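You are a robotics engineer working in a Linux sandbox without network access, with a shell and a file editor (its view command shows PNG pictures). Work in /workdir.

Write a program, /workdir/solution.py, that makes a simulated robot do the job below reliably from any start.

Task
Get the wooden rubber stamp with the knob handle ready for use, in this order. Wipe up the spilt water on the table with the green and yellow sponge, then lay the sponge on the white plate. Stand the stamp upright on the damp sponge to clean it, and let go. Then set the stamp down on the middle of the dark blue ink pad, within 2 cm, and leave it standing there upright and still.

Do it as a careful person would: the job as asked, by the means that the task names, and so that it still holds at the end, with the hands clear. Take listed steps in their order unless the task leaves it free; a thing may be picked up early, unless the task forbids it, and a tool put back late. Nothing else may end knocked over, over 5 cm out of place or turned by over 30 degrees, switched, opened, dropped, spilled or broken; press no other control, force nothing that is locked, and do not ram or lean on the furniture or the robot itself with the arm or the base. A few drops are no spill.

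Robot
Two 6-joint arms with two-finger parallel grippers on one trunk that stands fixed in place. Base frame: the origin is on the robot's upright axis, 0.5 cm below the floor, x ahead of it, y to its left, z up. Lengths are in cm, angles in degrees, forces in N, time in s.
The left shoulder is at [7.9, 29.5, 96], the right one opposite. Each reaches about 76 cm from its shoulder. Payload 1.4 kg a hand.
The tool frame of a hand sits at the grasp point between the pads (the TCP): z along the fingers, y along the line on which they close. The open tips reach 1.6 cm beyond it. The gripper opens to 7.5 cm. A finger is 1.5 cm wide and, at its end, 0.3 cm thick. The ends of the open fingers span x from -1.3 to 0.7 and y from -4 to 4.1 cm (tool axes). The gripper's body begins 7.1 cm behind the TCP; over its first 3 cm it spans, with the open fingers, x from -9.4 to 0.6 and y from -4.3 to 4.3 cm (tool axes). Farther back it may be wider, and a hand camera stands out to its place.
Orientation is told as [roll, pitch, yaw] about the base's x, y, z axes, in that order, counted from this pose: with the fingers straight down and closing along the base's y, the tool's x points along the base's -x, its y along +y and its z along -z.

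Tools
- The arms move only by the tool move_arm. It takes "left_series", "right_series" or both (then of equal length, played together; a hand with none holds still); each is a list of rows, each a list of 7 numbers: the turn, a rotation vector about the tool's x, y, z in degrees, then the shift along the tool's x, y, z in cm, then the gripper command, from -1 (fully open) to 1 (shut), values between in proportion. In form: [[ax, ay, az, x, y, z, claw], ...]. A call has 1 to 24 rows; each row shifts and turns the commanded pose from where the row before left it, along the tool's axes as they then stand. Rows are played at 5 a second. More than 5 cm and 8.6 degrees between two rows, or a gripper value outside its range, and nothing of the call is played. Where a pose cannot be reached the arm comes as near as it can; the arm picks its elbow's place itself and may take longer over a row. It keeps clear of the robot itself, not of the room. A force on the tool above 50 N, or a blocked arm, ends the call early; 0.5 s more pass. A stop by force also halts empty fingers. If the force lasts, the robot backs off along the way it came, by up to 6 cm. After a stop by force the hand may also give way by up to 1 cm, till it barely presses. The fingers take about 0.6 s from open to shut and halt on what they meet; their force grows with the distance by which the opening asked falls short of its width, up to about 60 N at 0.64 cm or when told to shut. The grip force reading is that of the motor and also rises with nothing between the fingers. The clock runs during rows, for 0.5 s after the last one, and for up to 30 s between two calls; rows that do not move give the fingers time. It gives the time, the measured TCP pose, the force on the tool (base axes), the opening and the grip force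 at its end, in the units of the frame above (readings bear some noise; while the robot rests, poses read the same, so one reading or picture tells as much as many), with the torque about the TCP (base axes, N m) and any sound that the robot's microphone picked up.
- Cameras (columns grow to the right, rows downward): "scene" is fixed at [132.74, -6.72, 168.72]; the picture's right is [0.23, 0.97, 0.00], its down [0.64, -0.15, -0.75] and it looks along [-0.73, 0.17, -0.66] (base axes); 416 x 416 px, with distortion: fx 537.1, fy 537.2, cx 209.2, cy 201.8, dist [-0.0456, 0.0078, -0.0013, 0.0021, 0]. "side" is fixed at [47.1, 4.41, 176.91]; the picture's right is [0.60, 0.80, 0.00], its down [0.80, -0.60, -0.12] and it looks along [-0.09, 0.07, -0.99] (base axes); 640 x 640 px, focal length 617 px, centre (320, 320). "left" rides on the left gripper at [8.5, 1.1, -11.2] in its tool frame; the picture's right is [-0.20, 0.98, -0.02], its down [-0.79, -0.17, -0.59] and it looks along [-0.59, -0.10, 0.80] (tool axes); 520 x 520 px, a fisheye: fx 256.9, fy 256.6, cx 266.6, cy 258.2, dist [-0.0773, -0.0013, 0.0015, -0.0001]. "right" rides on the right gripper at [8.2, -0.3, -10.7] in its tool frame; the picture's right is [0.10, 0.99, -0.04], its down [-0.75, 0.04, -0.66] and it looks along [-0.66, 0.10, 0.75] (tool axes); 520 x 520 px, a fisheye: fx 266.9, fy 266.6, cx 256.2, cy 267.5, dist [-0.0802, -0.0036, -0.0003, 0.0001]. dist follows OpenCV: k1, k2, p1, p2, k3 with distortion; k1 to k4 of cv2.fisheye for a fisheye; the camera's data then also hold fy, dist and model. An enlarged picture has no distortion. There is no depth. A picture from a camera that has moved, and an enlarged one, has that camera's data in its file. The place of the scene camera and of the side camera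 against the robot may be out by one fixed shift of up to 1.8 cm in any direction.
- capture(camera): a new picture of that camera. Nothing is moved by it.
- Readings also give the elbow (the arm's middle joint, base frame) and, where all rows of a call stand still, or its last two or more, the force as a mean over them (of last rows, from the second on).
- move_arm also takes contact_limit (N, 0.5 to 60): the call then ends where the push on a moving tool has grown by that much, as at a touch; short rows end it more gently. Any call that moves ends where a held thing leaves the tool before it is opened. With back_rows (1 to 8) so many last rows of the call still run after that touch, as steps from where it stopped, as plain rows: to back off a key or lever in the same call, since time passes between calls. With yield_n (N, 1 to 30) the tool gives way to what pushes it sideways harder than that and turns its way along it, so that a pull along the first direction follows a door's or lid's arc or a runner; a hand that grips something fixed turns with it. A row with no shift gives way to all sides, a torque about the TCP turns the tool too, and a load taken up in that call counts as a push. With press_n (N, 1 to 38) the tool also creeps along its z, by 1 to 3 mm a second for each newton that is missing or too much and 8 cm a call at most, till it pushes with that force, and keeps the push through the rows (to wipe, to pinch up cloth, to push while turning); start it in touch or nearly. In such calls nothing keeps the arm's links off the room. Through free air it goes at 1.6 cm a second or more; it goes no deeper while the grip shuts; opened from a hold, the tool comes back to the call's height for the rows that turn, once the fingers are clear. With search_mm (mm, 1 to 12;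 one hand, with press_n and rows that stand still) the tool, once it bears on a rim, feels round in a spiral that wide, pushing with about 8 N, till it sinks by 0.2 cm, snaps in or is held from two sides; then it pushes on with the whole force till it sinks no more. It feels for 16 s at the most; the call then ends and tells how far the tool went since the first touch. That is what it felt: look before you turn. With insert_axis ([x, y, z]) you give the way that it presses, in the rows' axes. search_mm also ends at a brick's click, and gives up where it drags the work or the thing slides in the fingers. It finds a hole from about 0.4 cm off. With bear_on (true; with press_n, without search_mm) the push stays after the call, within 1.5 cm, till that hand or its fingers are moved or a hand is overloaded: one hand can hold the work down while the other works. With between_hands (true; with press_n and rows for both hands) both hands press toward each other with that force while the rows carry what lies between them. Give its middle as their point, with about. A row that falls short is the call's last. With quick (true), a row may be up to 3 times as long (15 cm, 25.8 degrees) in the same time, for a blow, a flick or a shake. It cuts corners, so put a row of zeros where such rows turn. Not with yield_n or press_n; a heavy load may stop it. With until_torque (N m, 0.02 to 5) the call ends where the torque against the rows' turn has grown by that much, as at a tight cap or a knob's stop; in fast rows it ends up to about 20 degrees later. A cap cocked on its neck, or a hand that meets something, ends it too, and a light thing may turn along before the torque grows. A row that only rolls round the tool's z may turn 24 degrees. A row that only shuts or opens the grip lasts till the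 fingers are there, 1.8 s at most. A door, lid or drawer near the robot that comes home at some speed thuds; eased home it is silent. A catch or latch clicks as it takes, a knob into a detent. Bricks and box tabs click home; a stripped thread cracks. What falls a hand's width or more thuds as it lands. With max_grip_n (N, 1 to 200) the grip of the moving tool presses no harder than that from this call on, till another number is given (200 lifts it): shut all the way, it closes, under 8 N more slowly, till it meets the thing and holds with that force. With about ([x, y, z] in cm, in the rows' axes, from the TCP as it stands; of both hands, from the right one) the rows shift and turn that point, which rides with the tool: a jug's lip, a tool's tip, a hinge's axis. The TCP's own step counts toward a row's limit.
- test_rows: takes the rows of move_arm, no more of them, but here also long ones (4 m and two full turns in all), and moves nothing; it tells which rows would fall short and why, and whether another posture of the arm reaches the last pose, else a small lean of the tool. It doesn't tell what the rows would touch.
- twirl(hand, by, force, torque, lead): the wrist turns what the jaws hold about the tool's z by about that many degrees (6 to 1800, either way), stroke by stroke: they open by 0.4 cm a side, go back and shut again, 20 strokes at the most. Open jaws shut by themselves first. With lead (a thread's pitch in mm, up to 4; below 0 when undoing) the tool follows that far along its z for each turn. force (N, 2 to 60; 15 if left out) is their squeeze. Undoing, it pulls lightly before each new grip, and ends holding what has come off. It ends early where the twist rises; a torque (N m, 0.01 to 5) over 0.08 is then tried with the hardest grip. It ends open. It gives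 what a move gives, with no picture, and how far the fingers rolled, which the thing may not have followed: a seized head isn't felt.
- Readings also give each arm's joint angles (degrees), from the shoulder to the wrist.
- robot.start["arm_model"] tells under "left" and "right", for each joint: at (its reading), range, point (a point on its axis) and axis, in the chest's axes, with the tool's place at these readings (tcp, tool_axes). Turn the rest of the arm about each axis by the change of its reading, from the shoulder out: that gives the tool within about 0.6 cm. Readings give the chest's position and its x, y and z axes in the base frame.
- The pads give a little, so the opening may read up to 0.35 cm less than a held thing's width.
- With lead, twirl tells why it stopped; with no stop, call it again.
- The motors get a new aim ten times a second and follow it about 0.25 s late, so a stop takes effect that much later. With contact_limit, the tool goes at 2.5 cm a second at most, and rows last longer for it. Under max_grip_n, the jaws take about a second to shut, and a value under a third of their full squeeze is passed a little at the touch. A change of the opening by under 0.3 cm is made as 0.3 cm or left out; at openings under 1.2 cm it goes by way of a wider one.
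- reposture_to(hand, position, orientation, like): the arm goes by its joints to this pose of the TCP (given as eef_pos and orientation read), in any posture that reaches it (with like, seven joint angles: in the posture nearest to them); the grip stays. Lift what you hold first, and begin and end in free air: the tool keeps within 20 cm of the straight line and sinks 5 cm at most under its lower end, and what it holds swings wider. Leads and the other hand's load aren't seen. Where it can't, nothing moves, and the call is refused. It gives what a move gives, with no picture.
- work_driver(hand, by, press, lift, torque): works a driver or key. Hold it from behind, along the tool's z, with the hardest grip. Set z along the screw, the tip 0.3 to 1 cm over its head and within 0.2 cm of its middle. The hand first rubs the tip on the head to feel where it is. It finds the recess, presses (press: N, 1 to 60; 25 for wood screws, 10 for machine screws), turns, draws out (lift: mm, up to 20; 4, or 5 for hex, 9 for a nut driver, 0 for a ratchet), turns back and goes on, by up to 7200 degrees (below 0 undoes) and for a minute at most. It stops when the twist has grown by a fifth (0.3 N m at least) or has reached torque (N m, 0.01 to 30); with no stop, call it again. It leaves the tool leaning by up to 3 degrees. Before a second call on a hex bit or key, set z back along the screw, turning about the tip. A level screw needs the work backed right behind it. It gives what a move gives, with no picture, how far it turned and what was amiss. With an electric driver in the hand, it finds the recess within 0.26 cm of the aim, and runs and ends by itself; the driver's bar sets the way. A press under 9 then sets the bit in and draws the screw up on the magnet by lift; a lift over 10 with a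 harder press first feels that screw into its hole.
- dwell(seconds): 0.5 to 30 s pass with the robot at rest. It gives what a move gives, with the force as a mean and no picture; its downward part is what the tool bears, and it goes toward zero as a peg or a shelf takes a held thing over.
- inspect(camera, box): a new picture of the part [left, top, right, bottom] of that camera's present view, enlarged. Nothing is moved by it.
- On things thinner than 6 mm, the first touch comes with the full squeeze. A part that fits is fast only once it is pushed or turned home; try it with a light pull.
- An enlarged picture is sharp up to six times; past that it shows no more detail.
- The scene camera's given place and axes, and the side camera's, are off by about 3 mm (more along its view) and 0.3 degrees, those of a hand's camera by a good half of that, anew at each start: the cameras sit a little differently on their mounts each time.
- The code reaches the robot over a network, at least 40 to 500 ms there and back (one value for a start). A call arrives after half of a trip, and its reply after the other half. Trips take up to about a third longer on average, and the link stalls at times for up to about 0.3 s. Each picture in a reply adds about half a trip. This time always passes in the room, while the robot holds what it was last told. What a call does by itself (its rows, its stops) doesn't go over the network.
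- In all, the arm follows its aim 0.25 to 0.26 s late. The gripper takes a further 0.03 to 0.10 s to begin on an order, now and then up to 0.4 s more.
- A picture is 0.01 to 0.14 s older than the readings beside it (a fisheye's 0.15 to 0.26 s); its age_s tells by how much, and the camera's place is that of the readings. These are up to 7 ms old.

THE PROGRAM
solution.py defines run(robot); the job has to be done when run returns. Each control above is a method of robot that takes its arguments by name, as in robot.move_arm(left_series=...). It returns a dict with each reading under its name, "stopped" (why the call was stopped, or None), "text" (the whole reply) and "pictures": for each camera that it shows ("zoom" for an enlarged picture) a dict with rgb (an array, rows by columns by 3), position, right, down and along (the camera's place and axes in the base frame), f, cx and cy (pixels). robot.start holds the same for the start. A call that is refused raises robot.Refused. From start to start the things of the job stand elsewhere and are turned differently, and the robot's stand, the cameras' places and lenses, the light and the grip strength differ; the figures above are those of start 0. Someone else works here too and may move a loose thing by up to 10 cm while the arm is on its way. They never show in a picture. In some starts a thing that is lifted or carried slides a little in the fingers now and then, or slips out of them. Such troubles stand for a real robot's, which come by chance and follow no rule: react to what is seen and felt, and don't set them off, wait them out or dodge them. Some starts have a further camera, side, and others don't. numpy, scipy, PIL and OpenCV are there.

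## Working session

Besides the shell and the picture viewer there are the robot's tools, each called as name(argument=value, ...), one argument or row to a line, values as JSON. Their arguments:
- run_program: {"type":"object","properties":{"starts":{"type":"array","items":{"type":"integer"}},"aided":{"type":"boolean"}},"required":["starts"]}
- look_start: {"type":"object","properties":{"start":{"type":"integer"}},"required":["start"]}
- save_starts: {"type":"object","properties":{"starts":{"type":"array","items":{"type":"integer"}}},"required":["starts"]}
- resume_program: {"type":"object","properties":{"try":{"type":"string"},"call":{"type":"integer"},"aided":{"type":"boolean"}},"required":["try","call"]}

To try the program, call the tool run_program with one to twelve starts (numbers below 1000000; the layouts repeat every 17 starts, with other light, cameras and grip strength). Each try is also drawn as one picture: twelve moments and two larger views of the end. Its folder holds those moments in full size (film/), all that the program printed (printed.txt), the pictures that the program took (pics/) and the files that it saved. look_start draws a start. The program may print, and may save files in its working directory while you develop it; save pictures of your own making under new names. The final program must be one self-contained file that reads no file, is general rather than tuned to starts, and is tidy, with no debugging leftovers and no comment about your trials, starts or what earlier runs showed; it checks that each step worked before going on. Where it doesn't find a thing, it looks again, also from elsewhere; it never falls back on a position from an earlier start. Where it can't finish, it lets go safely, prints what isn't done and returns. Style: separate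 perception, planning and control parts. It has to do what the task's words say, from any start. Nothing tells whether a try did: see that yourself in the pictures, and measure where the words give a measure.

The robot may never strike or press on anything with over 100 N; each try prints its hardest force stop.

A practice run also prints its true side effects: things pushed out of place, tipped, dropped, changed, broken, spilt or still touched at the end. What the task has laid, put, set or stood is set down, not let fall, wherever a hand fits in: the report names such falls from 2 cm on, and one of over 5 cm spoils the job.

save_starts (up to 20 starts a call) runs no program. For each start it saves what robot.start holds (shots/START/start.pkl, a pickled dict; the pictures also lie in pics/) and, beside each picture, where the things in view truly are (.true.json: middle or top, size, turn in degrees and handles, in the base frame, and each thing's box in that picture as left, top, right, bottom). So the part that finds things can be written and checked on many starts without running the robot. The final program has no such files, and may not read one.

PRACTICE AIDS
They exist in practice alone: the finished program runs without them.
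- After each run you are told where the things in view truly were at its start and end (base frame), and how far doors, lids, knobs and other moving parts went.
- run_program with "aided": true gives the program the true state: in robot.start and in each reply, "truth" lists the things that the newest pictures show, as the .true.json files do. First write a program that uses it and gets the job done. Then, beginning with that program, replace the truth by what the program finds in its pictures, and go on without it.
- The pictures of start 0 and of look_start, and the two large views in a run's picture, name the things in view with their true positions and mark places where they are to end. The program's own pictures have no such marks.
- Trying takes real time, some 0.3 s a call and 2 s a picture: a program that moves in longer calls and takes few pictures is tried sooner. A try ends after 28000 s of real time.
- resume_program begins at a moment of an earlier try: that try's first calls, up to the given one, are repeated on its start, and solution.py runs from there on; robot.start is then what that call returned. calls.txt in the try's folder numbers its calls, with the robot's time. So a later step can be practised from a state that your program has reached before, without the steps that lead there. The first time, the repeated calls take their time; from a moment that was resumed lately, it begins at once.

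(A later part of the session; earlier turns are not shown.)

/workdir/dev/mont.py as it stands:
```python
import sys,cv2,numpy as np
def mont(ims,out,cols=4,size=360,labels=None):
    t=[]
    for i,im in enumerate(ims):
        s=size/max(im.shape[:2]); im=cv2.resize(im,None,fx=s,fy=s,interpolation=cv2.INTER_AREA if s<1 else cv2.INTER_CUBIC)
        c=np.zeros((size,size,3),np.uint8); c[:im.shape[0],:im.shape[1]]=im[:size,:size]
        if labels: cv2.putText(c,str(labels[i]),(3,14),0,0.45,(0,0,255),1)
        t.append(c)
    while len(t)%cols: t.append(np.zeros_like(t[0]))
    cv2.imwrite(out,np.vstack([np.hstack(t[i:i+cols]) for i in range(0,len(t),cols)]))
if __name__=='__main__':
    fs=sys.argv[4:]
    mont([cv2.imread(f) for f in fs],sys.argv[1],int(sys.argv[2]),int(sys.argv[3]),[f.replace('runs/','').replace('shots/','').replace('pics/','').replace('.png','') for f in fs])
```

View /workdir/pics/m.png

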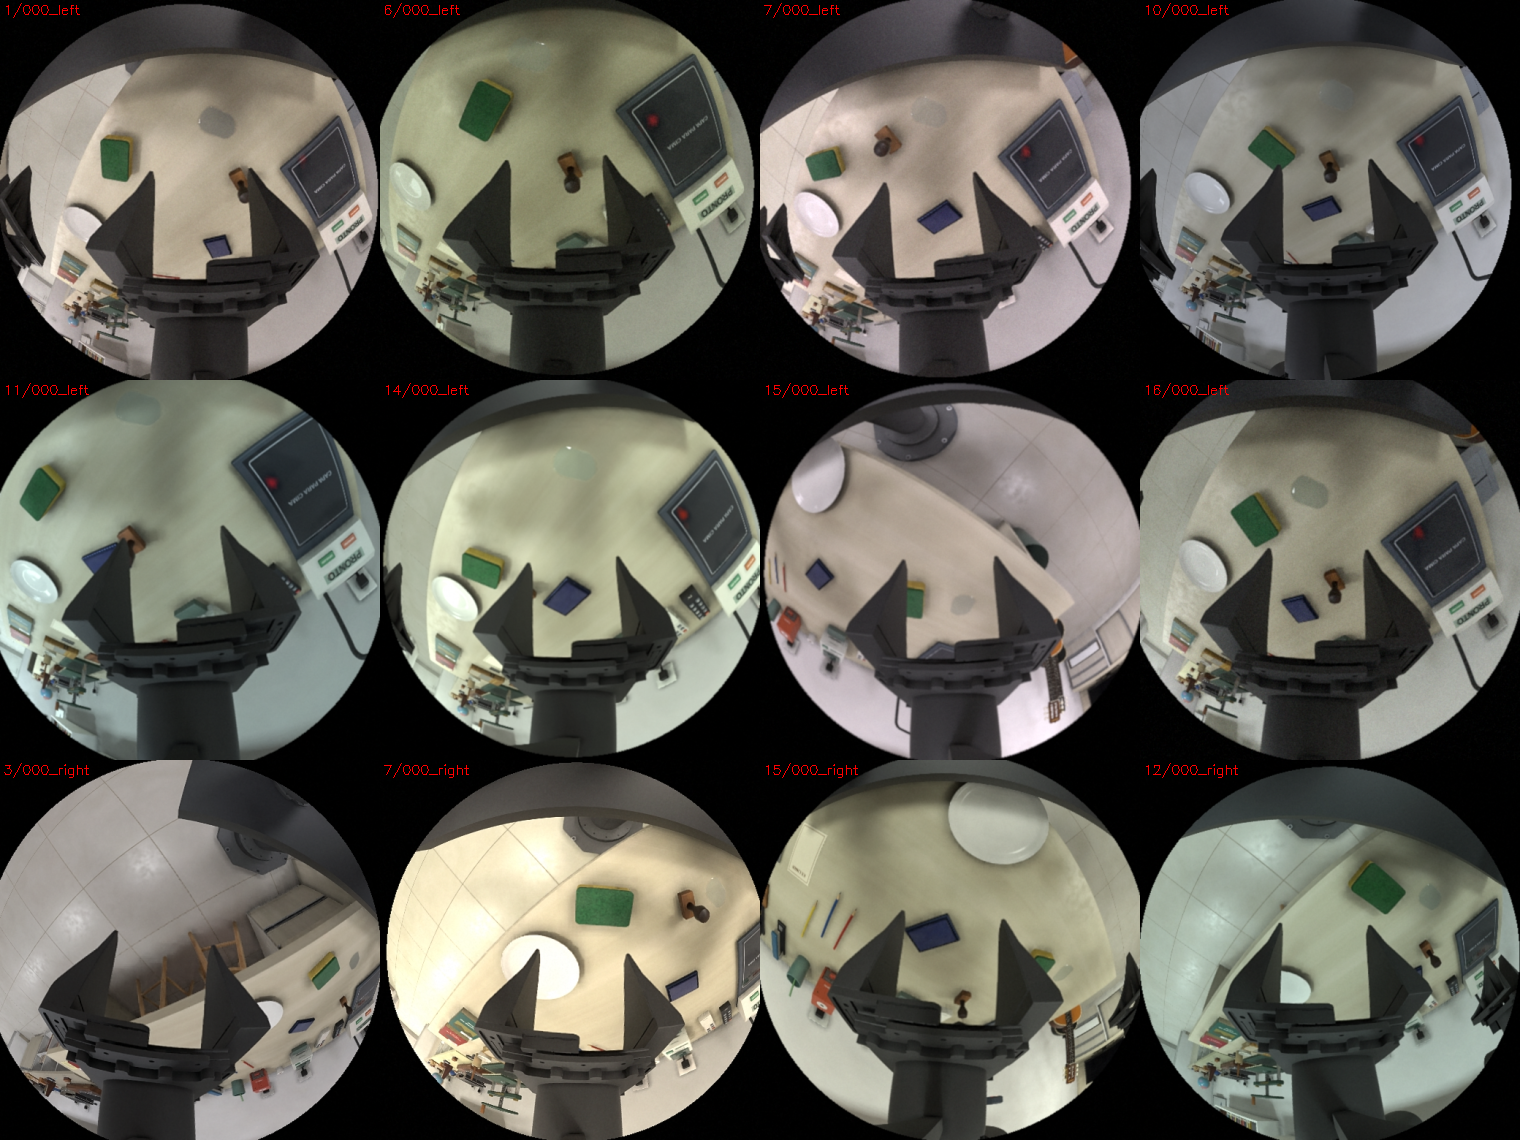

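```bash
cd /workdir
cat > dev/m1.py <<'EOF'
import pickle,numpy as np,cv2
log=pickle.load(open('runs/002_start0/log.pkl','rb'))
im=log[2]['pictures']['zoom']['rgb'][:,:,::-1]
c=cv2.resize(im[70:340,80:320],None,fx=4,fy=4,interpolation=cv2.INTER_CUBIC)
c=np.clip((c/255.)**0.7*255,0,255).astype(np.uint8)
for v in range(80,340,20): cv2.line(c,(0,(v-70)*4),(12,(v-70)*4),(0,0,255)); cv2.putText(c,str(v),(14,(v-70)*4+4),0,0.4,(0,0,255))
for u in range(100,320,20): cv2.line(c,((u-80)*4,0),((u-80)*4,12),(0,0,255)); cv2.putText(c,str(u),((u-80)*4-10,24),0,0.4,(0,0,255))
cv2.imwrite('pics/m.png',c)
p=log[2]['pictures']['zoom']
d=np.array([51,8.8,80.4])-p['position']; print(np.linalg.norm(d), p['f']/(d@p['along']), np.degrees(np.arcsin(d[2]/np.linalg.norm(d))))
g=im.astype(float).sum(2)
for v in range(82,204,4):
    w=np.where(g[v]<300)[0]
    if len(w): print(v,w.min(),w.max(),w.max()-w.min()+1)
EOF
python3 dev/m1.py
```

```text
121.33721770339058 33.5402021152385 -46.70969424098919
86 178 211 34
90 167 220 54
94 162 227 66
98 157 231 75
102 155 233 79
106 152 236 85
110 150 236 87
114 150 237 88
118 150 238 89
122 149 239 91
126 148 240 93
130 148 241 94
134 147 241 95
138 147 242 96
142 146 243 98
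146 146 243 98
150 146 243 98
154 146 243 98
158 147 241 95
162 149 239 91
166 151 237 87
170 154 234 81
174 157 232 76
178 160 229 70
182 164 226 63
186 167 223 57
190 170 220 51
194 173 218 46
198 120 216 97
202 118 217 100
```

View /workdir/pics/m.png

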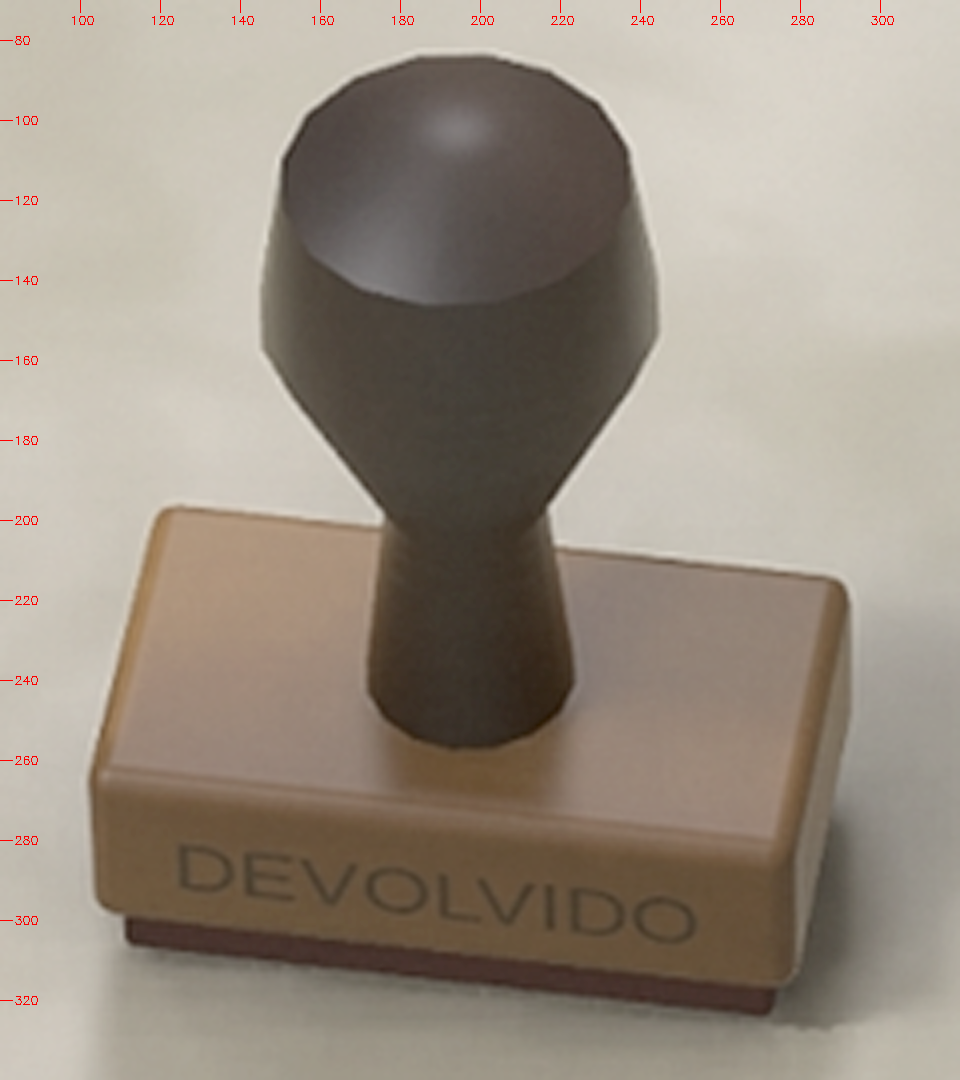

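```bash
cd /workdir; mkdir -p src; cat > src/10_geometry.py <<'EOF'
# ----------------------------------------------------------------------------
# Geometry
# ----------------------------------------------------------------------------

UP = np.array([0.0, 0.0, 1.0])


def unit(v):
    return v / np.maximum(np.linalg.norm(v, axis=-1, keepdims=True), 1e-12)


def frame(position=(0, 0, 0), axes=None):
    """A 4 x 4 pose."""
    pose = np.eye(4)
    pose[:3, 3] = position
    if axes is not None:
        pose[:3, :3] = axes
    return pose


def inverse(pose):
    return frame(-pose[:3, :3].T @ pose[:3, 3], pose[:3, :3].T)


def apply(pose, points):
    return np.asarray(points, float) @ pose[:3, :3].T + pose[:3, 3]


def shifted(pose, shift):
    return frame(pose[:3, 3] + shift, pose[:3, :3])


def turn(vector):
    """The rotation matrix of a rotation vector in degrees."""
    return cv2.Rodrigues(np.radians(np.asarray(vector, float)))[0]


def turn_vector(axes):
    return Rotation.from_matrix(axes).as_rotvec(degrees=True)


def turn_onto(a, b):
    """The least rotation that takes direction a to direction b."""
    axis = np.cross(a, b)
    return turn(unit(axis) * np.degrees(np.arctan2(np.linalg.norm(axis), np.dot(a, b))))


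def level(position, yaw):
    return frame(position, turn([0, 0, yaw]))


def yaw_of(pose):
    return np.degrees(np.arctan2(pose[1, 0], pose[0, 0]))


def tilt_of(pose):
    return np.degrees(np.arccos(np.clip(pose[2, 2], -1, 1)))


def wrap(angle, period=360.0):
    return (angle + period / 2) % period - period / 2


def gap(a, b):
    """Distance and angle between two poses."""
    return (np.linalg.norm(a[:3, 3] - b[:3, 3]),
            np.linalg.norm(turn_vector(a[:3, :3].T @ b[:3, :3])))


def between(a, b, step=3.0, angle=6.0):
    """Poses on the straight way from a (left out) to b."""
    distance, swing = gap(a, b)
    count = max(1, int(np.ceil(max(distance / step, swing / angle))))
    vector = turn_vector(a[:3, :3].T @ b[:3, :3])
    return [frame(a[:3, 3] + s * (b[:3, 3] - a[:3, 3]), a[:3, :3] @ turn(s * vector))
            for s in np.arange(1, count + 1) / count]


EOF
cat > dev/cam.py <<'EOF'
import numpy as np, cv2, pickle, json, glob, os
from scipy.spatial.transform import Rotation
exec(open('/workdir/src/10_geometry.py').read())
class Lens:
    def __init__(self,p):
        self.focal=np.array([p['f'],p.get('fy',p['f'])]); self.centre=np.array([p['cx'],p['cy']])
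        self.fisheye=p.get('model')=='fisheye'; self.dist=np.asarray(p.get('dist',np.zeros(5)),float)
    def project(self,P):
        x,y,z=np.moveaxis(P,-1,0)
        if self.fisheye:
            r=np.maximum(np.hypot(x,y),1e-9); a=np.arctan2(r,z)
            s=a*np.polyval([*self.dist[3::-1],1],a*a)/r; u,v=x*s,y*s
        else:
            z=np.maximum(z,1e-3); x,y=x/z,y/z; r=np.minimum(x*x+y*y,1.5)
            k1,k2,p1,p2,k3=self.dist; s=1+r*(k1+r*(k2+r*k3))
            u=x*s+2*p1*x*y+p2*(r+2*x*x); v=y*s+p1*(r+2*y*y)+2*p2*x*y
        return np.stack([u,v],-1)*self.focal+self.centre
def campose(p):
    return frame(p['position'],Rotation.from_matrix(np.column_stack([p['right'],p['down'],p['along']])).as_matrix())
def starts(): return sorted(int(d) for d in os.listdir('/workdir/shots'))
def load(i):
    s=pickle.load(open(f'/workdir/shots/{i}/start.pkl','rb')); t={}
    for f in glob.glob(f'/workdir/shots/{i}/pics/*.true.json'):
        for o in json.load(open(f))['things']: t.setdefault(o['name'],o)
    return s,t
EOF
cat > dev/col.py <<'EOF'
from cam import *
rows={}
for i in starts():
    s,t=load(i); z=t['ink pad']['foot_top_z'][0]
    for c in ['scene','side']:
        p=s['pictures'][c]; L=Lens(p); T=inverse(campose(p)); lg=np.log(cv2.GaussianBlur(p['rgb'].astype(np.float32),(0,0),0.8)+6)
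        def at(P):
            uv=np.round(L.project(apply(T,P))).astype(int); uv=uv[(uv>=0).all(1)&(uv<lg.shape[0]).all(1)]; return lg[uv[:,1],uv[:,0]]
        g=np.array([[x,y,z] for x in range(30,70) for y in range(-20,30)],float); v=at(g); v=v[v.mean(1)>np.percentile(v.mean(1),40)]; ref=np.median(v,0)
        rows.setdefault('table',[]).append(ref-np.log(170))
        if i<24 and c=='scene':
            n=np.clip(np.exp(np.log(p['rgb'].astype(np.float32)+6)-ref)*170,0,255).astype(np.uint8)
        for n,k,h,r in (('sponge','sponge',3.2,1.),('plate','side plate',0.5,5),('pad','ink pad',1.4,1)):
            P=np.array([[*(np.array(t[k]['centre'][:2])+[a*r,b*r]),z+h] for a in(-1,-.5,0,.5,1) for b in (-1,-.5,0,.5,1)])
            rows.setdefault(n,[]).append(np.median(at(P),0)-ref)
        for n,k,h,f in (('brown','rubber stamp',2,lambda v:v[:,0]-v[:,1]),('yellow','sponge',1,lambda v:v[:,0]-v[:,2])):
            R=3 if n=='brown' else 6
            P=np.array([[*(np.array(t[k]['centre'][:2])+[a,b]),z+h] for a in np.linspace(-R,R,30) for b in np.linspace(-R,R,30)])
            v=at(P)-ref
            if n=='brown' or c=='scene': rows.setdefault(n,[]).append(np.median(v[f(v)>np.percentile(f(v),85 if n=='brown' else 93)],0))
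        v=at(np.array([[8,y,88.] for y in range(-20,20)]))
        if len(v): rows.setdefault('robot',[]).append(np.median(v,0)-ref)
for n,v in rows.items():
    v=np.array(v); f=np.stack([v.mean(1),v[:,0]-v[:,1],v[:,2]-(v[:,0]+v[:,1])/2],1)
    print(n,' | '.join(str(np.round(np.percentile(f[:,k],[0,10,50,90,100]),2)) for k in range(3)))
# camera mounts
M=[]
for i in starts():
    s,t=load(i)
    for c in ['left','right']:
        R=Rotation.from_euler('xyz',s[c+'_orientation'],degrees=True).as_matrix()@np.diag([-1.,1,-1])
        m=inverse(frame(s[c+'_eef_pos'],R))@campose(s['pictures'][c]); M.append([*m[:3,3],*m[:3,2],s['pictures'][c]['f'],s['pictures'][c]['rgb'].shape[0],s['pictures'][c].get('model')=='fisheye'])
print(np.round(np.percentile(np.array(M,float),[0,50,100],axis=0),2))
for i in [15,32,49,66,83,500001,500002,500003,900004,900005]:
    s,t=load(i); print(i,i%17,[t[k]['centre'] for k in ('sponge','side plate','rubber stamp','ink pad')],t['rubber stamp']['size'],s['pictures']['scene']['position'])
EOF
cd dev; python3 col.py
```

```text
table [-0.33 -0.13 -0.01  0.1   0.21] | [-0.08 -0.03  0.03  0.12  0.15] | [-0.37 -0.21 -0.13 -0.07 -0.  ]
sponge [-1.29 -1.16 -0.99 -0.84 -0.75] | [-0.73 -0.68 -0.58 -0.45 -0.05] | [-0.11 -0.04  0.04  0.08  0.2 ]
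plate [-0.19  0.11  0.22  0.28  0.37] | [-0.05 -0.04 -0.03 -0.02 -0.  ] | [0.07 0.1  0.12 0.14 0.15]
pad [-1.28 -1.2  -1.08 -0.89 -0.66] | [-0.19 -0.13 -0.08 -0.04 -0.02] | [0.37 0.49 0.65 0.75 0.82]
brown [-1.52 -1.38 -0.98 -0.83 -0.68] | [0.24 0.27 0.3  0.35 0.41] | [-0.68 -0.51 -0.4  -0.3  -0.25]
yellow [-0.94 -0.84 -0.63 -0.45 -0.4 ] | [0.03 0.05 0.08 0.12 0.18] | [-0.82 -0.72 -0.6  -0.47 -0.37]
robot [-1.31 -1.11 -0.97 -0.78  0.19] | [-0.08 -0.06 -0.04 -0.03 -0.01] | [0.1  0.14 0.16 0.19 0.21]
[[ 7.2800e+00 -1.5000e+00 -1.1350e+01 -6.8000e-01 -1.2000e-01  7.4000e-01
   2.2750e+02  5.2000e+02  1.0000e+00]
 [ 8.0700e+00 -5.0000e-02 -1.1010e+01 -6.0000e-01 -1.0000e-02  8.0000e-01
   2.4745e+02  5.2000e+02  1.0000e+00]
 [ 8.7900e+00  1.3900e+00 -1.0590e+01 -5.3000e-01  1.3000e-01  8.4000e-01
   2.6690e+02  5.2000e+02  1.0000e+00]]
15 15 [[54.9, 8.7, 76.8], [21.9, -6.8, 76.1], [69.5, -9.0, 79.1], [47.0, -17.4, 75.9]] [5.4, 3.0, 7.9] [106.7   35.07 133.28]
32 15 [[54.9, 8.7, 76.8], [21.9, -6.8, 76.1], [69.5, -9.0, 79.1], [47.0, -17.4, 75.9]] [5.4, 3.0, 7.9] [ 83.8   56.59 138.95]
49 15 [[54.9, 8.7, 76.8], [21.9, -6.8, 76.1], [69.5, -9.0, 79.1], [47.0, -17.4, 75.9]] [5.4, 3.0, 7.9] [147.37  55.13 198.66]
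66 15 [[54.9, 8.7, 76.8], [21.9, -6.8, 76.1], [69.5, -9.0, 79.1], [47.0, -17.4, 75.9]] [5.4, 3.0, 7.9] [104.78  25.83 142.52]
83 15 [[54.9, 8.7, 76.8], [21.9, -6.8, 76.1], [69.5, -9.0, 79.1], [47.0, -17.4, 75.9]] [5.4, 3.0, 7.9] [  2.11 -99.88 154.36]
500001 14 [[43.6, -1.9, 77.9], [52.9, -17.2, 77.2], [50.7, 6.4, 80.2], [54.4, 15.4, 77.0]] [5.4, 3.0, 7.9] [ 80.81 -22.1  159.78]
500002 15 [[54.9, 8.7, 76.8], [21.9, -6.8, 76.1], [69.5, -9.0, 79.1], [47.0, -17.4, 75.9]] [5.4, 3.0, 7.9] [114.88  73.96 156.29]
500003 16 [[37.5, 8.7, 78.1], [51.2, -10.2, 77.4], [51.6, 25.6, 80.4], [63.5, 17.4, 77.1]] [5.4, 3.0, 7.9] [102.41  -7.47 143.16]
900004 7 [[31.6, -8.0, 78.5], [46.3, -20.6, 77.9], [29.8, 9.1, 80.8], [52.2, 16.6, 77.6]] [5.4, 3.0, 7.9] [ 86.3  -47.82 142.09]
900005 8 [[32.3, 0.6, 78.5], [47.0, -13.9, 77.8], [50.3, 24.4, 80.8], [57.0, 5.8, 77.5]] [5.4, 3.0, 7.9] [ 77.66 -37.94 147.08]
```

```bash
cd /workdir; cat > src/20_kinematics.py <<'EOF'
def angle_about(axis, a, b):
    """Signed angles from a to b about axis, for stacks of vectors."""
    return np.degrees(np.arctan2(np.sum(axis * np.cross(a, b), -1), np.sum(a * b, -1)))


class Kinematics:
    """An arm with an upright first joint, three parallel ones and a two-joint wrist."""

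    JOINTS = [0, 1, 3, 4, 5, 6]

    def __init__(self, model, chest):
        self.at = np.array(model["at"])[self.JOINTS]
        self.limits = np.array(model["range"])[self.JOINTS]
        self.points = apply(chest, np.array(model["point"])[self.JOINTS])
        self.axes = unit(np.array(model["axis"])[self.JOINTS] @ chest[:3, :3].T)
        tool_axes = Rotation.from_matrix(np.transpose(model["tool_axes"])).as_matrix()
        self.tool = chest @ frame(model["tcp"], tool_axes)
        self.base = self.points[0]
        crossing = self.points[5] + self.axes[5] * (
            (self.points[4] - self.points[5]) @ self.axes[5])
        self.crossing = apply(inverse(self.tool), crossing)
        self.outward = np.cross(self.axes[1], UP)
        plane = np.column_stack([self.outward, UP]) @ [1, 1j]
        self.links = np.diff((np.vstack([self.points[:4], crossing]) - self.base) @ plane)

    def forward(self, angles):
        """The tool's pose and the joints' places."""
        moved, places = np.eye(4), []
        for point, axis, change in zip(self.points, self.axes, angles - self.at):
            places.append(apply(moved, point))
            axes = turn(axis * change)
            moved = moved @ frame(point - axes @ point, axes)
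        return moved @ self.tool, np.array(places)

    def solve(self, poses):
        """Joint angles for a stack of poses, and the degrees left to the nearest limit."""
        poses = np.asarray(poses)
        spin = poses[:, :3, :3] @ self.tool[:3, :3].T
        crossing = poses[:, :3, 3] + poses[:, :3, :3] @ self.crossing - self.base
        outward = unit(crossing * [1, 1, 0])
        pitch_axis = np.cross(UP, outward)
        roll_axis = spin @ self.axes[5]
        side = np.sign(np.cross(self.axes[1], self.axes[5]) @ self.axes[4])
        yaw_axis = side * unit(np.cross(pitch_axis, roll_axis))
        pitch = wrap(angle_about(pitch_axis, outward, yaw_axis)
                     - angle_about(self.axes[1], self.outward, self.axes[4]))
        root, upper, fore, hand = self.links
        wrist = (np.sum(crossing * outward, 1) + 1j * crossing[:, 2]
                 - root - hand * np.exp(-1j * np.radians(pitch)))
        cosine = (abs(wrist) ** 2 - abs(upper) ** 2 - abs(fore) ** 2) / (2 * abs(upper * fore))
        bend = np.exp(-1j * np.arccos(np.clip(cosine, -1, 1)))
        shoulder = -np.angle(wrist / (abs(upper) + abs(fore) * bend) / upper, deg=True)
        elbow = -np.angle(bend * upper / fore, deg=True)
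        angles = self.at + np.column_stack([
            angle_about(self.axes[0], self.outward, outward),
            shoulder,
            elbow,
            pitch - shoulder - elbow,
            angle_about(yaw_axis, pitch_axis, roll_axis)
            - angle_about(self.axes[4], self.axes[1], self.axes[5]),
            angle_about(roll_axis, yaw_axis, spin @ self.axes[4])])
        middle = self.limits.mean(1)
        angles = middle + wrap(angles - middle)
        spare = np.minimum(angles - self.limits[:, 0], self.limits[:, 1] - angles).min(1)
        straight = np.where(cosine < 1, -np.angle(bend, deg=True), 100 * (1 - cosine))
        return angles, np.minimum(spare, (straight - 20) / 2)


EOF
cat > dev/probe2.py <<'EOF'
DOWN=np.diag([-1.,1,-1])
def pose_of(r,h): return frame(r[h+'_eef_pos'],Rotation.from_euler('xyz',r[h+'_orientation'],degrees=True).as_matrix()@DOWN)
def tool(p,yaw,tilt): return frame(p,turn([0,0,yaw])@turn([0,-tilt,0])@DOWN)
def run(robot):
    s=robot.start; last=s; log=[('start',s,s['pictures'])]
    K={h:Kinematics(s['arm_model'][h],frame(s['chest position'])) for h in ('left','right')}
    cmd={h:pose_of(s,h) for h in K}
    def go(h,T,g=-1,cams=(),tag=''):
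        nonlocal last
        path=between(cmd[h],T,2.5,6); rows=[]; a=cmd[h]
        for b in path:
            d=inverse(a)@b; rows.append([*turn_vector(d[:3,:3]),*d[:3,3],g]); a=b
        rows+= [[0]*6+[g]]*2
        alt=pose_of(last,h)@inverse(cmd[h])@T
        q,sp=K[h].solve(path)
        for k in range(0,len(rows),24): last=robot.move_arm(**{h+'_series':[list(map(float,r)) for r in rows[k:k+24]]})
        cmd[h]=T; M=pose_of(last,h); qm=np.array(last[h+'_joint angles'])[[0,1,3,4,5,6]]
        print(h,T[:3,3],'spare %.0f'%sp.min(),last['stopped'],'err',np.round(M[:3,3]-T[:3,3],2),np.round(turn_vector(M[:3,:3]@T[:3,:3].T),1),'alt',np.round(M[:3,3]-alt[:3,3],2),'dq',np.round(qm-q[-1],1),'fk',np.round(gap(K[h].forward(qm)[0],M),2),'F',last[h+'_mean force'])
        pics={}
        for c in cams: pics[c]=robot.capture(camera=c)['pictures'][c]
        log.append((h,last,pics))
    go('right',tool([30,-35,98],0,0),cams=['right'])
    go('left',tool([35,25,100],-30,10),cams=['left','scene','side'])
    for p,y,t in [([35,20,90],-30,0),([38,10,90],-30,20),([41,-2,86],-40,20),([41,-2,92],-40,40),([50,9,92],-20,20),([50,9,92],-20,45),([62,4,92],-24,50),([55,27,90],0,25),([45,20,92],-10,0),([45,20,92],-70,0),([45,20,92],50,0),([33,18,85],-20,0),([33,18,85],-20,30)]:
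        go('left',tool(p,y,t),cams=['left'])
    go('left',tool([45,15,92],80,0),cams=['left','scene','side'])
    T=tool([60,10,105],-20,88)
    go('left',T,cams=['left','scene','side'])
    go('left',T@frame(axes=turn([0,0,90])),cams=['left','scene','side'])
    go('left',T,g=0,cams=['left','scene','side'])
    go('left',tool([30,32,98],0,0),cams=['left'])
    for p,y,t in [([35,-10,90],30,0),([41,-2,86],-40,0),([41,-2,88],40,30),([50,9,92],40,45),([60,0,92],30,50)]:
        go('right',tool(p,y,t),cams=['right'])
    pickle.dump(log,open('log.pkl','wb'))
EOF
(echo "import numpy as np, cv2, pickle
from scipy.spatial.transform import Rotation"; cat src/10_geometry.py src/20_kinematics.py dev/probe2.py) > solution.py
python3 -c "
from solution import *
s=pickle.load(open('shots/0/start.pkl','rb'))
for h in ('left','right'):
    K=Kinematics(s['arm_model'][h],frame(s['chest position']))
    q=np.random.uniform(K.limits[:,0]*.6+K.limits[:,1]*.4-30,K.limits[:,1]*.6+K.limits[:,0]*.4+30,(5,6))
    a,sp=K.solve([K.forward(x)[0] for x in q]); print(np.abs(a-q).max(1),sp, K.crossing, abs(K.links))
"
```

```text
[0.0110191  0.00494031 0.00602902 0.01281133 0.01849832] [35.35050981 23.50905017 22.20378538 28.93436877  6.52310554] [-4.40273437e+00  2.44160252e-03 -1.66287683e+01] [ 4.55430563 26.40178206 25.22472002  7.39843943]
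[0.00560412 0.01433852 0.00468196 0.00636548 0.00483855] [32.67427032  7.19850509 41.79176757 15.30445338 41.83380846] [-4.40030318e+00  1.15029631e-04 -1.66260331e+01] [ 4.55160393 26.39821481 25.22347021  7.40820285]
```

run_program(
  starts=[0],
  aided=true,
)

```text
start 0: the program ran to its end; ended at 79 s after 60 calls; force stops 0; side effects: sponge was laid on the spill, not wiped over it; picture: runs/005_start0/film.png
truly, at the start (base frame, cm): sponge middle [41.7, -2.6, 78.1]; side plate middle [66.9, 4.4, 77.4], turned 18.0 degrees; rubber stamp middle [51.0, 8.8, 80.4], turned 69.0 degrees; ink pad middle [57.5, 28.9, 77.2], turned -173.0 degrees
truly, at the end (base frame, cm): sponge middle [41.7, -2.6, 78.1]; side plate middle [66.9, 4.4, 77.4], turned 18.0 degrees; rubber stamp middle [51.0, 8.8, 80.4], turned 69.0 degrees; ink pad middle [57.5, 28.9, 77.2], turned -173.0 degrees; pencil middle [89.7, 6.3, 76.8], turned -62.0 degrees; pencil middle [92.3, 13.8, 76.8], turned -60.0 degrees; loan scanner middle [38.7, 58.9, 93.7], turned -39.0 degrees; loan scanner return button middle [48.8, 65.2, 82.2], slid to -0.0 (shut 0.0, open 0.3); bookplate card middle [96.8, -10.3, 76.5], turned -47.0 degrees; television remote three button middle [60.0, 54.9, 79.0], slid to -0.0 (shut 0.0, open 0.2); television remote back button middle [62.0, 53.9, 79.0], slid to -0.0 (shut 0.0, open 0.2); loan scanner lend button middle [42.6, 70.1, 82.2], slid to -0.0 (shut 0.0, open 0.3); label printer print button middle [79.5, 37.8, 83.7], slid to -0.0 (shut 0.0, open 0.3); television remote one button middle [61.1, 57.2, 79.0], slid to -0.0 (shut 0.0, open 0.2)
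truly, parts that move: television remote three button slides from 0 (shut) to 2 (open) mm: -0 at the start, -0 to -0 on the way, -0 at the end; television remote back button slides from 0 (shut) to 2 (open) mm: -0 at the start, -0 to -0 on the way, -0 at the end; pedestal pen drawer slides from 0 (shut) to 380 (open) mm: 55.9 at the start, 55.9 to 55.9 on the way, 55.9 at the end; air conditioner remote turbo button slides from 0 (shut) to 2 (open) mm: -0 at the start, -0 to -0 on the way, -0 at the end; label printer print button slides from 0 (shut) to 3 (open) mm: -0 at the start, -0 to -0 on the way, -0 at the end; air conditioner remote eco button slides from 0 (shut) to 2 (open) mm: -0 at the start, -0 to -0 on the way, -0 at the end; air conditioner remote cooler button slides from 0 (shut) to 2 (open) mm: -0 at the start, -0 to -0 on the way, -0 at the end; television remote two button slides from 0 (shut) to 2 (open) mm: -0 at the start, -0 to -0 on the way, -0 at the end
35] [ 0.  -0.5 -0.1] alt [0.19 0.2  0.8 ] dq [-0.  -0.5  0.1 -0.1  0.1 -0.2] fk [0.04 0.11] F [-7.2, 2.15, -1.43]
left [45. 20. 92.] spare 11 None err [ 0.02  0.02 -0.41] [0.3 0.7 0.4] alt [ 0.01 -0.08 -0.76] dq [-0.   1.  -0.6  0.4 -0.1  0.4] fk [0.05 0.1 ] F [2.89, -0.57, -0.01]
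left [45. 20. 92.] spare 11 None err [-0.1  -0.05 -0.5 ] [ 0.   0.6 -0.7] alt [-0.12 -0.07 -0.09] dq [ 0.1  0.8 -0.  -0.  -0.1 -0.6] fk [0.02 0.06] F [7.72, -1.79, 0.79]
left [33. 18. 85.] spare 17 None err [-0.07  0.07 -0.18] [0.1 0.6 0.5] alt [ 0.13 -0.03  0.19] dq [-0.2  0.6 -0.2  0.2 -0.2  0.3] fk [0.02 0.06] F [2.53, -0.8, -1.06]
left [33. 18. 85.] spare 34 None err [-0.01  0.06 -0.04] [0.3 0.6 0.1] alt [ 0.06 -0.01  0.14] dq [-0.1  0.5 -0.7  0.8  0.1  0.1] fk [0.02 0.01] F [3.4, -0.44, -0.26]
left [45. 15. 92.] spare 17 None err [-0.03 -0.03  0.26] [ 0.2 -0.6 -0.6] alt [-0.1  -0.08  0.45] dq [ 0.2 -0.5  0.1 -0.2  0.3 -0.4] fk [0.05 0.06] F [-7.0, 1.81, -1.83]
left [ 60.  10. 105.] spare 19 None err [-0.15 -0.12  0.28] [-0.2  0.1  0. ] alt [ 0.08  0.11 -0.13] dq [ 0.1 -0.4 -0.2  0.5  0.3  0.3] fk [0.1  0.15] F [-3.22, 0.63, 0.67]
left [ 60.  10. 105.] spare 28 None err [0.12 0.03 0.71] [-0.6 -0.5  0. ] alt [0.27 0.15 0.43] dq [-0.1 -0.3 -0.7  0.3 -0.1  0.3] fk [0.04 0.06] F [0.5, 0.66, 2.83]
left [ 60.  10. 105.] spare 34 None err [-0.02 -0.13 -1.08] [ 0.7  0.9 -0.1] alt [-0.14 -0.16 -1.79] dq [ 0.1  0.9  0.3 -0.1  0.1 -0.3] fk [0.03 0.02] F [0.03, -0.39, -2.09]
left [30. 32. 98.] spare 13 None err [ 0.2  -0.22  0.25] [-0.1 -0.8 -0.2] alt [ 0.28 -0.23  0.59] dq [ 0.5 -0.3 -0.5 -0.1 -0.1  0.3] fk [0.03 0.06] F [-1.14, -0.99, 0.45]
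right [ 35. -10.  90.] spare 14 None err [-0.14 -0.11  0.06] [-0.1  0.1  0.1] alt [0.07 0.11 0.31] dq [-0.1 -0.3  0.4  0.1 -0.  -0.2] fk [0.08 0.11] F [-5.27, -3.87, -1.4]
right [41. -2. 86.] spare 17 None err [-0.15 -0.16  0.31] [ 0.  -0.1  0.2] alt [ 0.01 -0.06  0.27] dq [-0.1 -0.8  0.7 -0.1  0.1 -0.3] fk [0.06 0.07] F [-6.16, -4.38, -0.67]
right [41. -2. 88.] spare 18 None err [ 0.08 -0.2  -0.39] [-0.8  0.4 -0.6] alt [ 0.23 -0.04 -0.7 ] dq [-0.1  0.7 -0.4  0.4  0.5  0.3] fk [0.05 0.1 ] F [3.14, 2.11, -0.18]
right [50.  9. 92.] spare 17 None err [-0.07 -0.19  0.28] [-0.1 -0.1  0.2] alt [-0.29  0.05  0.88] dq [-0.1 -0.5  0.2  0.3 -0.1 -0.3] fk [0.05 0.01] F [-5.1, -4.75, -0.79]
right [60.  0. 92.] spare 15 None err [-0.25 -0.27  0.27] [-0.4  0.1 -0.2] alt [-0.2  -0.11 -0.04] dq [ 0.  -0.8  0.6  0.4  0.3 -0.1] fk [0.04 0.03] F [-8.27, -4.62, -0.76]
```

```bash
cd /workdir; cat > dev/grip.py <<'EOF'
from cam import *
from mont import mont
log=pickle.load(open('/workdir/runs/005_start0/log.pkl','rb'))
ims=[]
for h,r,p in log[2:]:
    if 'side' in p:
        for c in ('scene','side'): ims.append(p[c]['rgb'][:,:,::-1])
mont(ims[2:],'/workdir/pics/m.png',4,400)
EOF
cd dev; python3 grip.py
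```

```text
(no output)
```

View /workdir/pics/m.png

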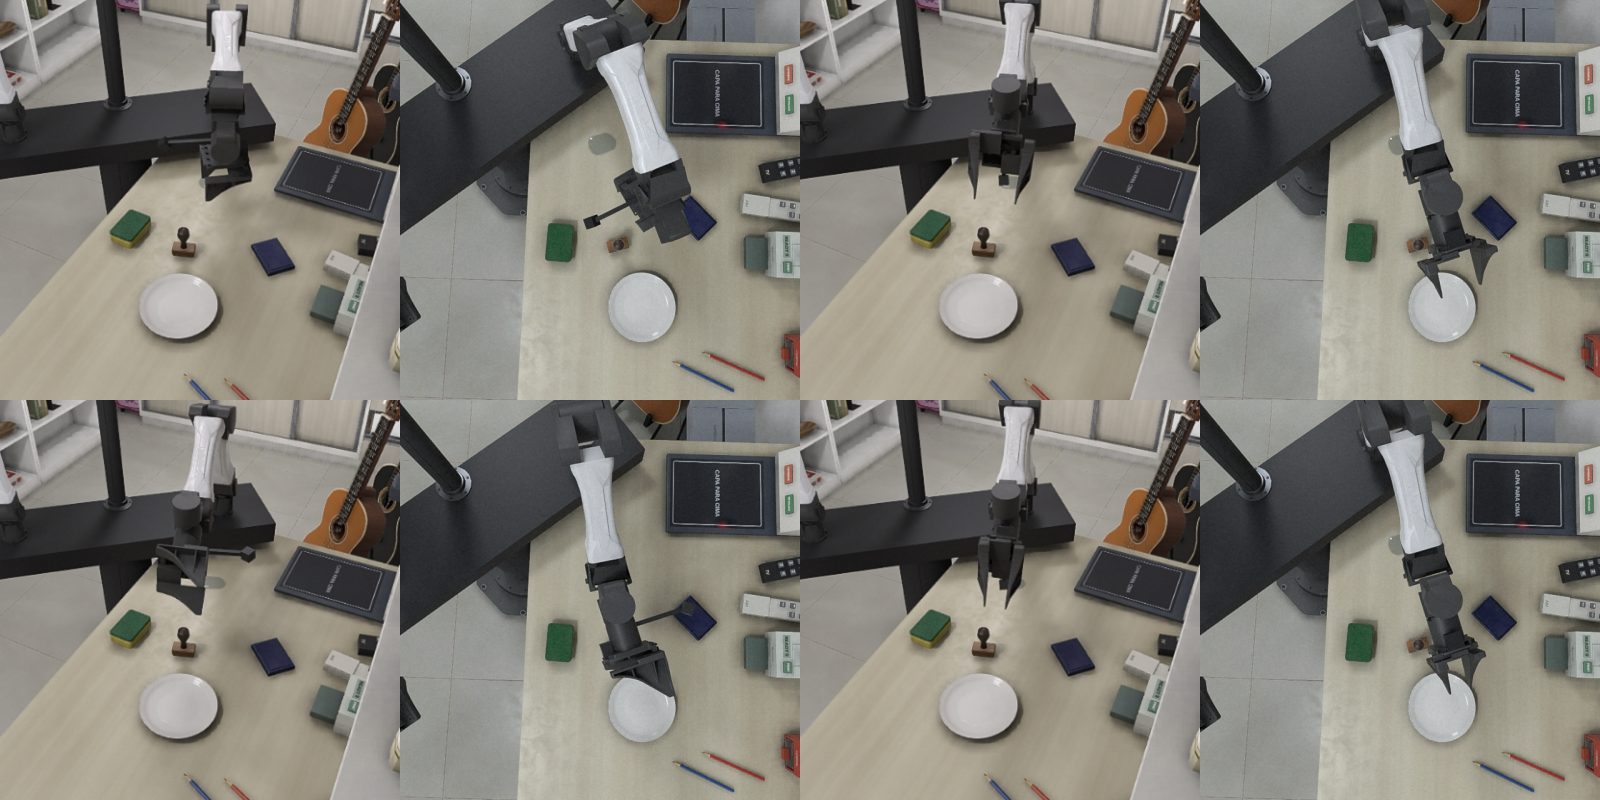

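```bash
cd /workdir; cat > dev/grip.py <<'EOF'
from cam import *
log=pickle.load(open('/workdir/runs/005_start0/log.pkl','rb'))
DOWN=np.diag([-1.,1,-1])
def pose_of(r,h): return frame(r[h+'_eef_pos'],Rotation.from_euler('xyz',r[h+'_orientation'],degrees=True).as_matrix()@DOWN)
L=[l for l in log[2:] if 'side' in l[2]]
ims=[]
for k,ax,off in ((2,1,-2),(3,0,0)):
    h,r,p=L[k]; p=p['side']; T=pose_of(r,h); S=22
    a,b=np.meshgrid(np.arange(-13*S,13*S)/S,np.arange(-26*S,4*S)/S)
    P=np.zeros(a.shape+(3,)); P[...,ax]=a; P[...,2]=b; P[...,1-ax]=off
    uv=Lens(p).project(apply(inverse(campose(p))@T,P)).astype(np.float32)
    im=cv2.remap(p['rgb'][:,:,::-1],uv[...,0],uv[...,1],cv2.INTER_CUBIC); im=((im/255.)**0.6*255).astype(np.uint8)
    for v in range(-12,13,2): cv2.putText(im,str(v),((v+13)*S-6,12),0,.4,(0,0,255))
    for w in range(-24,4,2):
        cv2.putText(im,str(w),(0,(w+26)*S+4),0,.4,(0,0,255))
        for v in range(-12,13,2): cv2.circle(im,((v+13)*S,(w+26)*S),1,(0,255,255) if v and w else (0,0,255),-1)
    ims.append(im)
cv2.imwrite('/workdir/pics/m.png',np.hstack(ims))
EOF
cd dev; python3 grip.py
```

```text
(no output)
```

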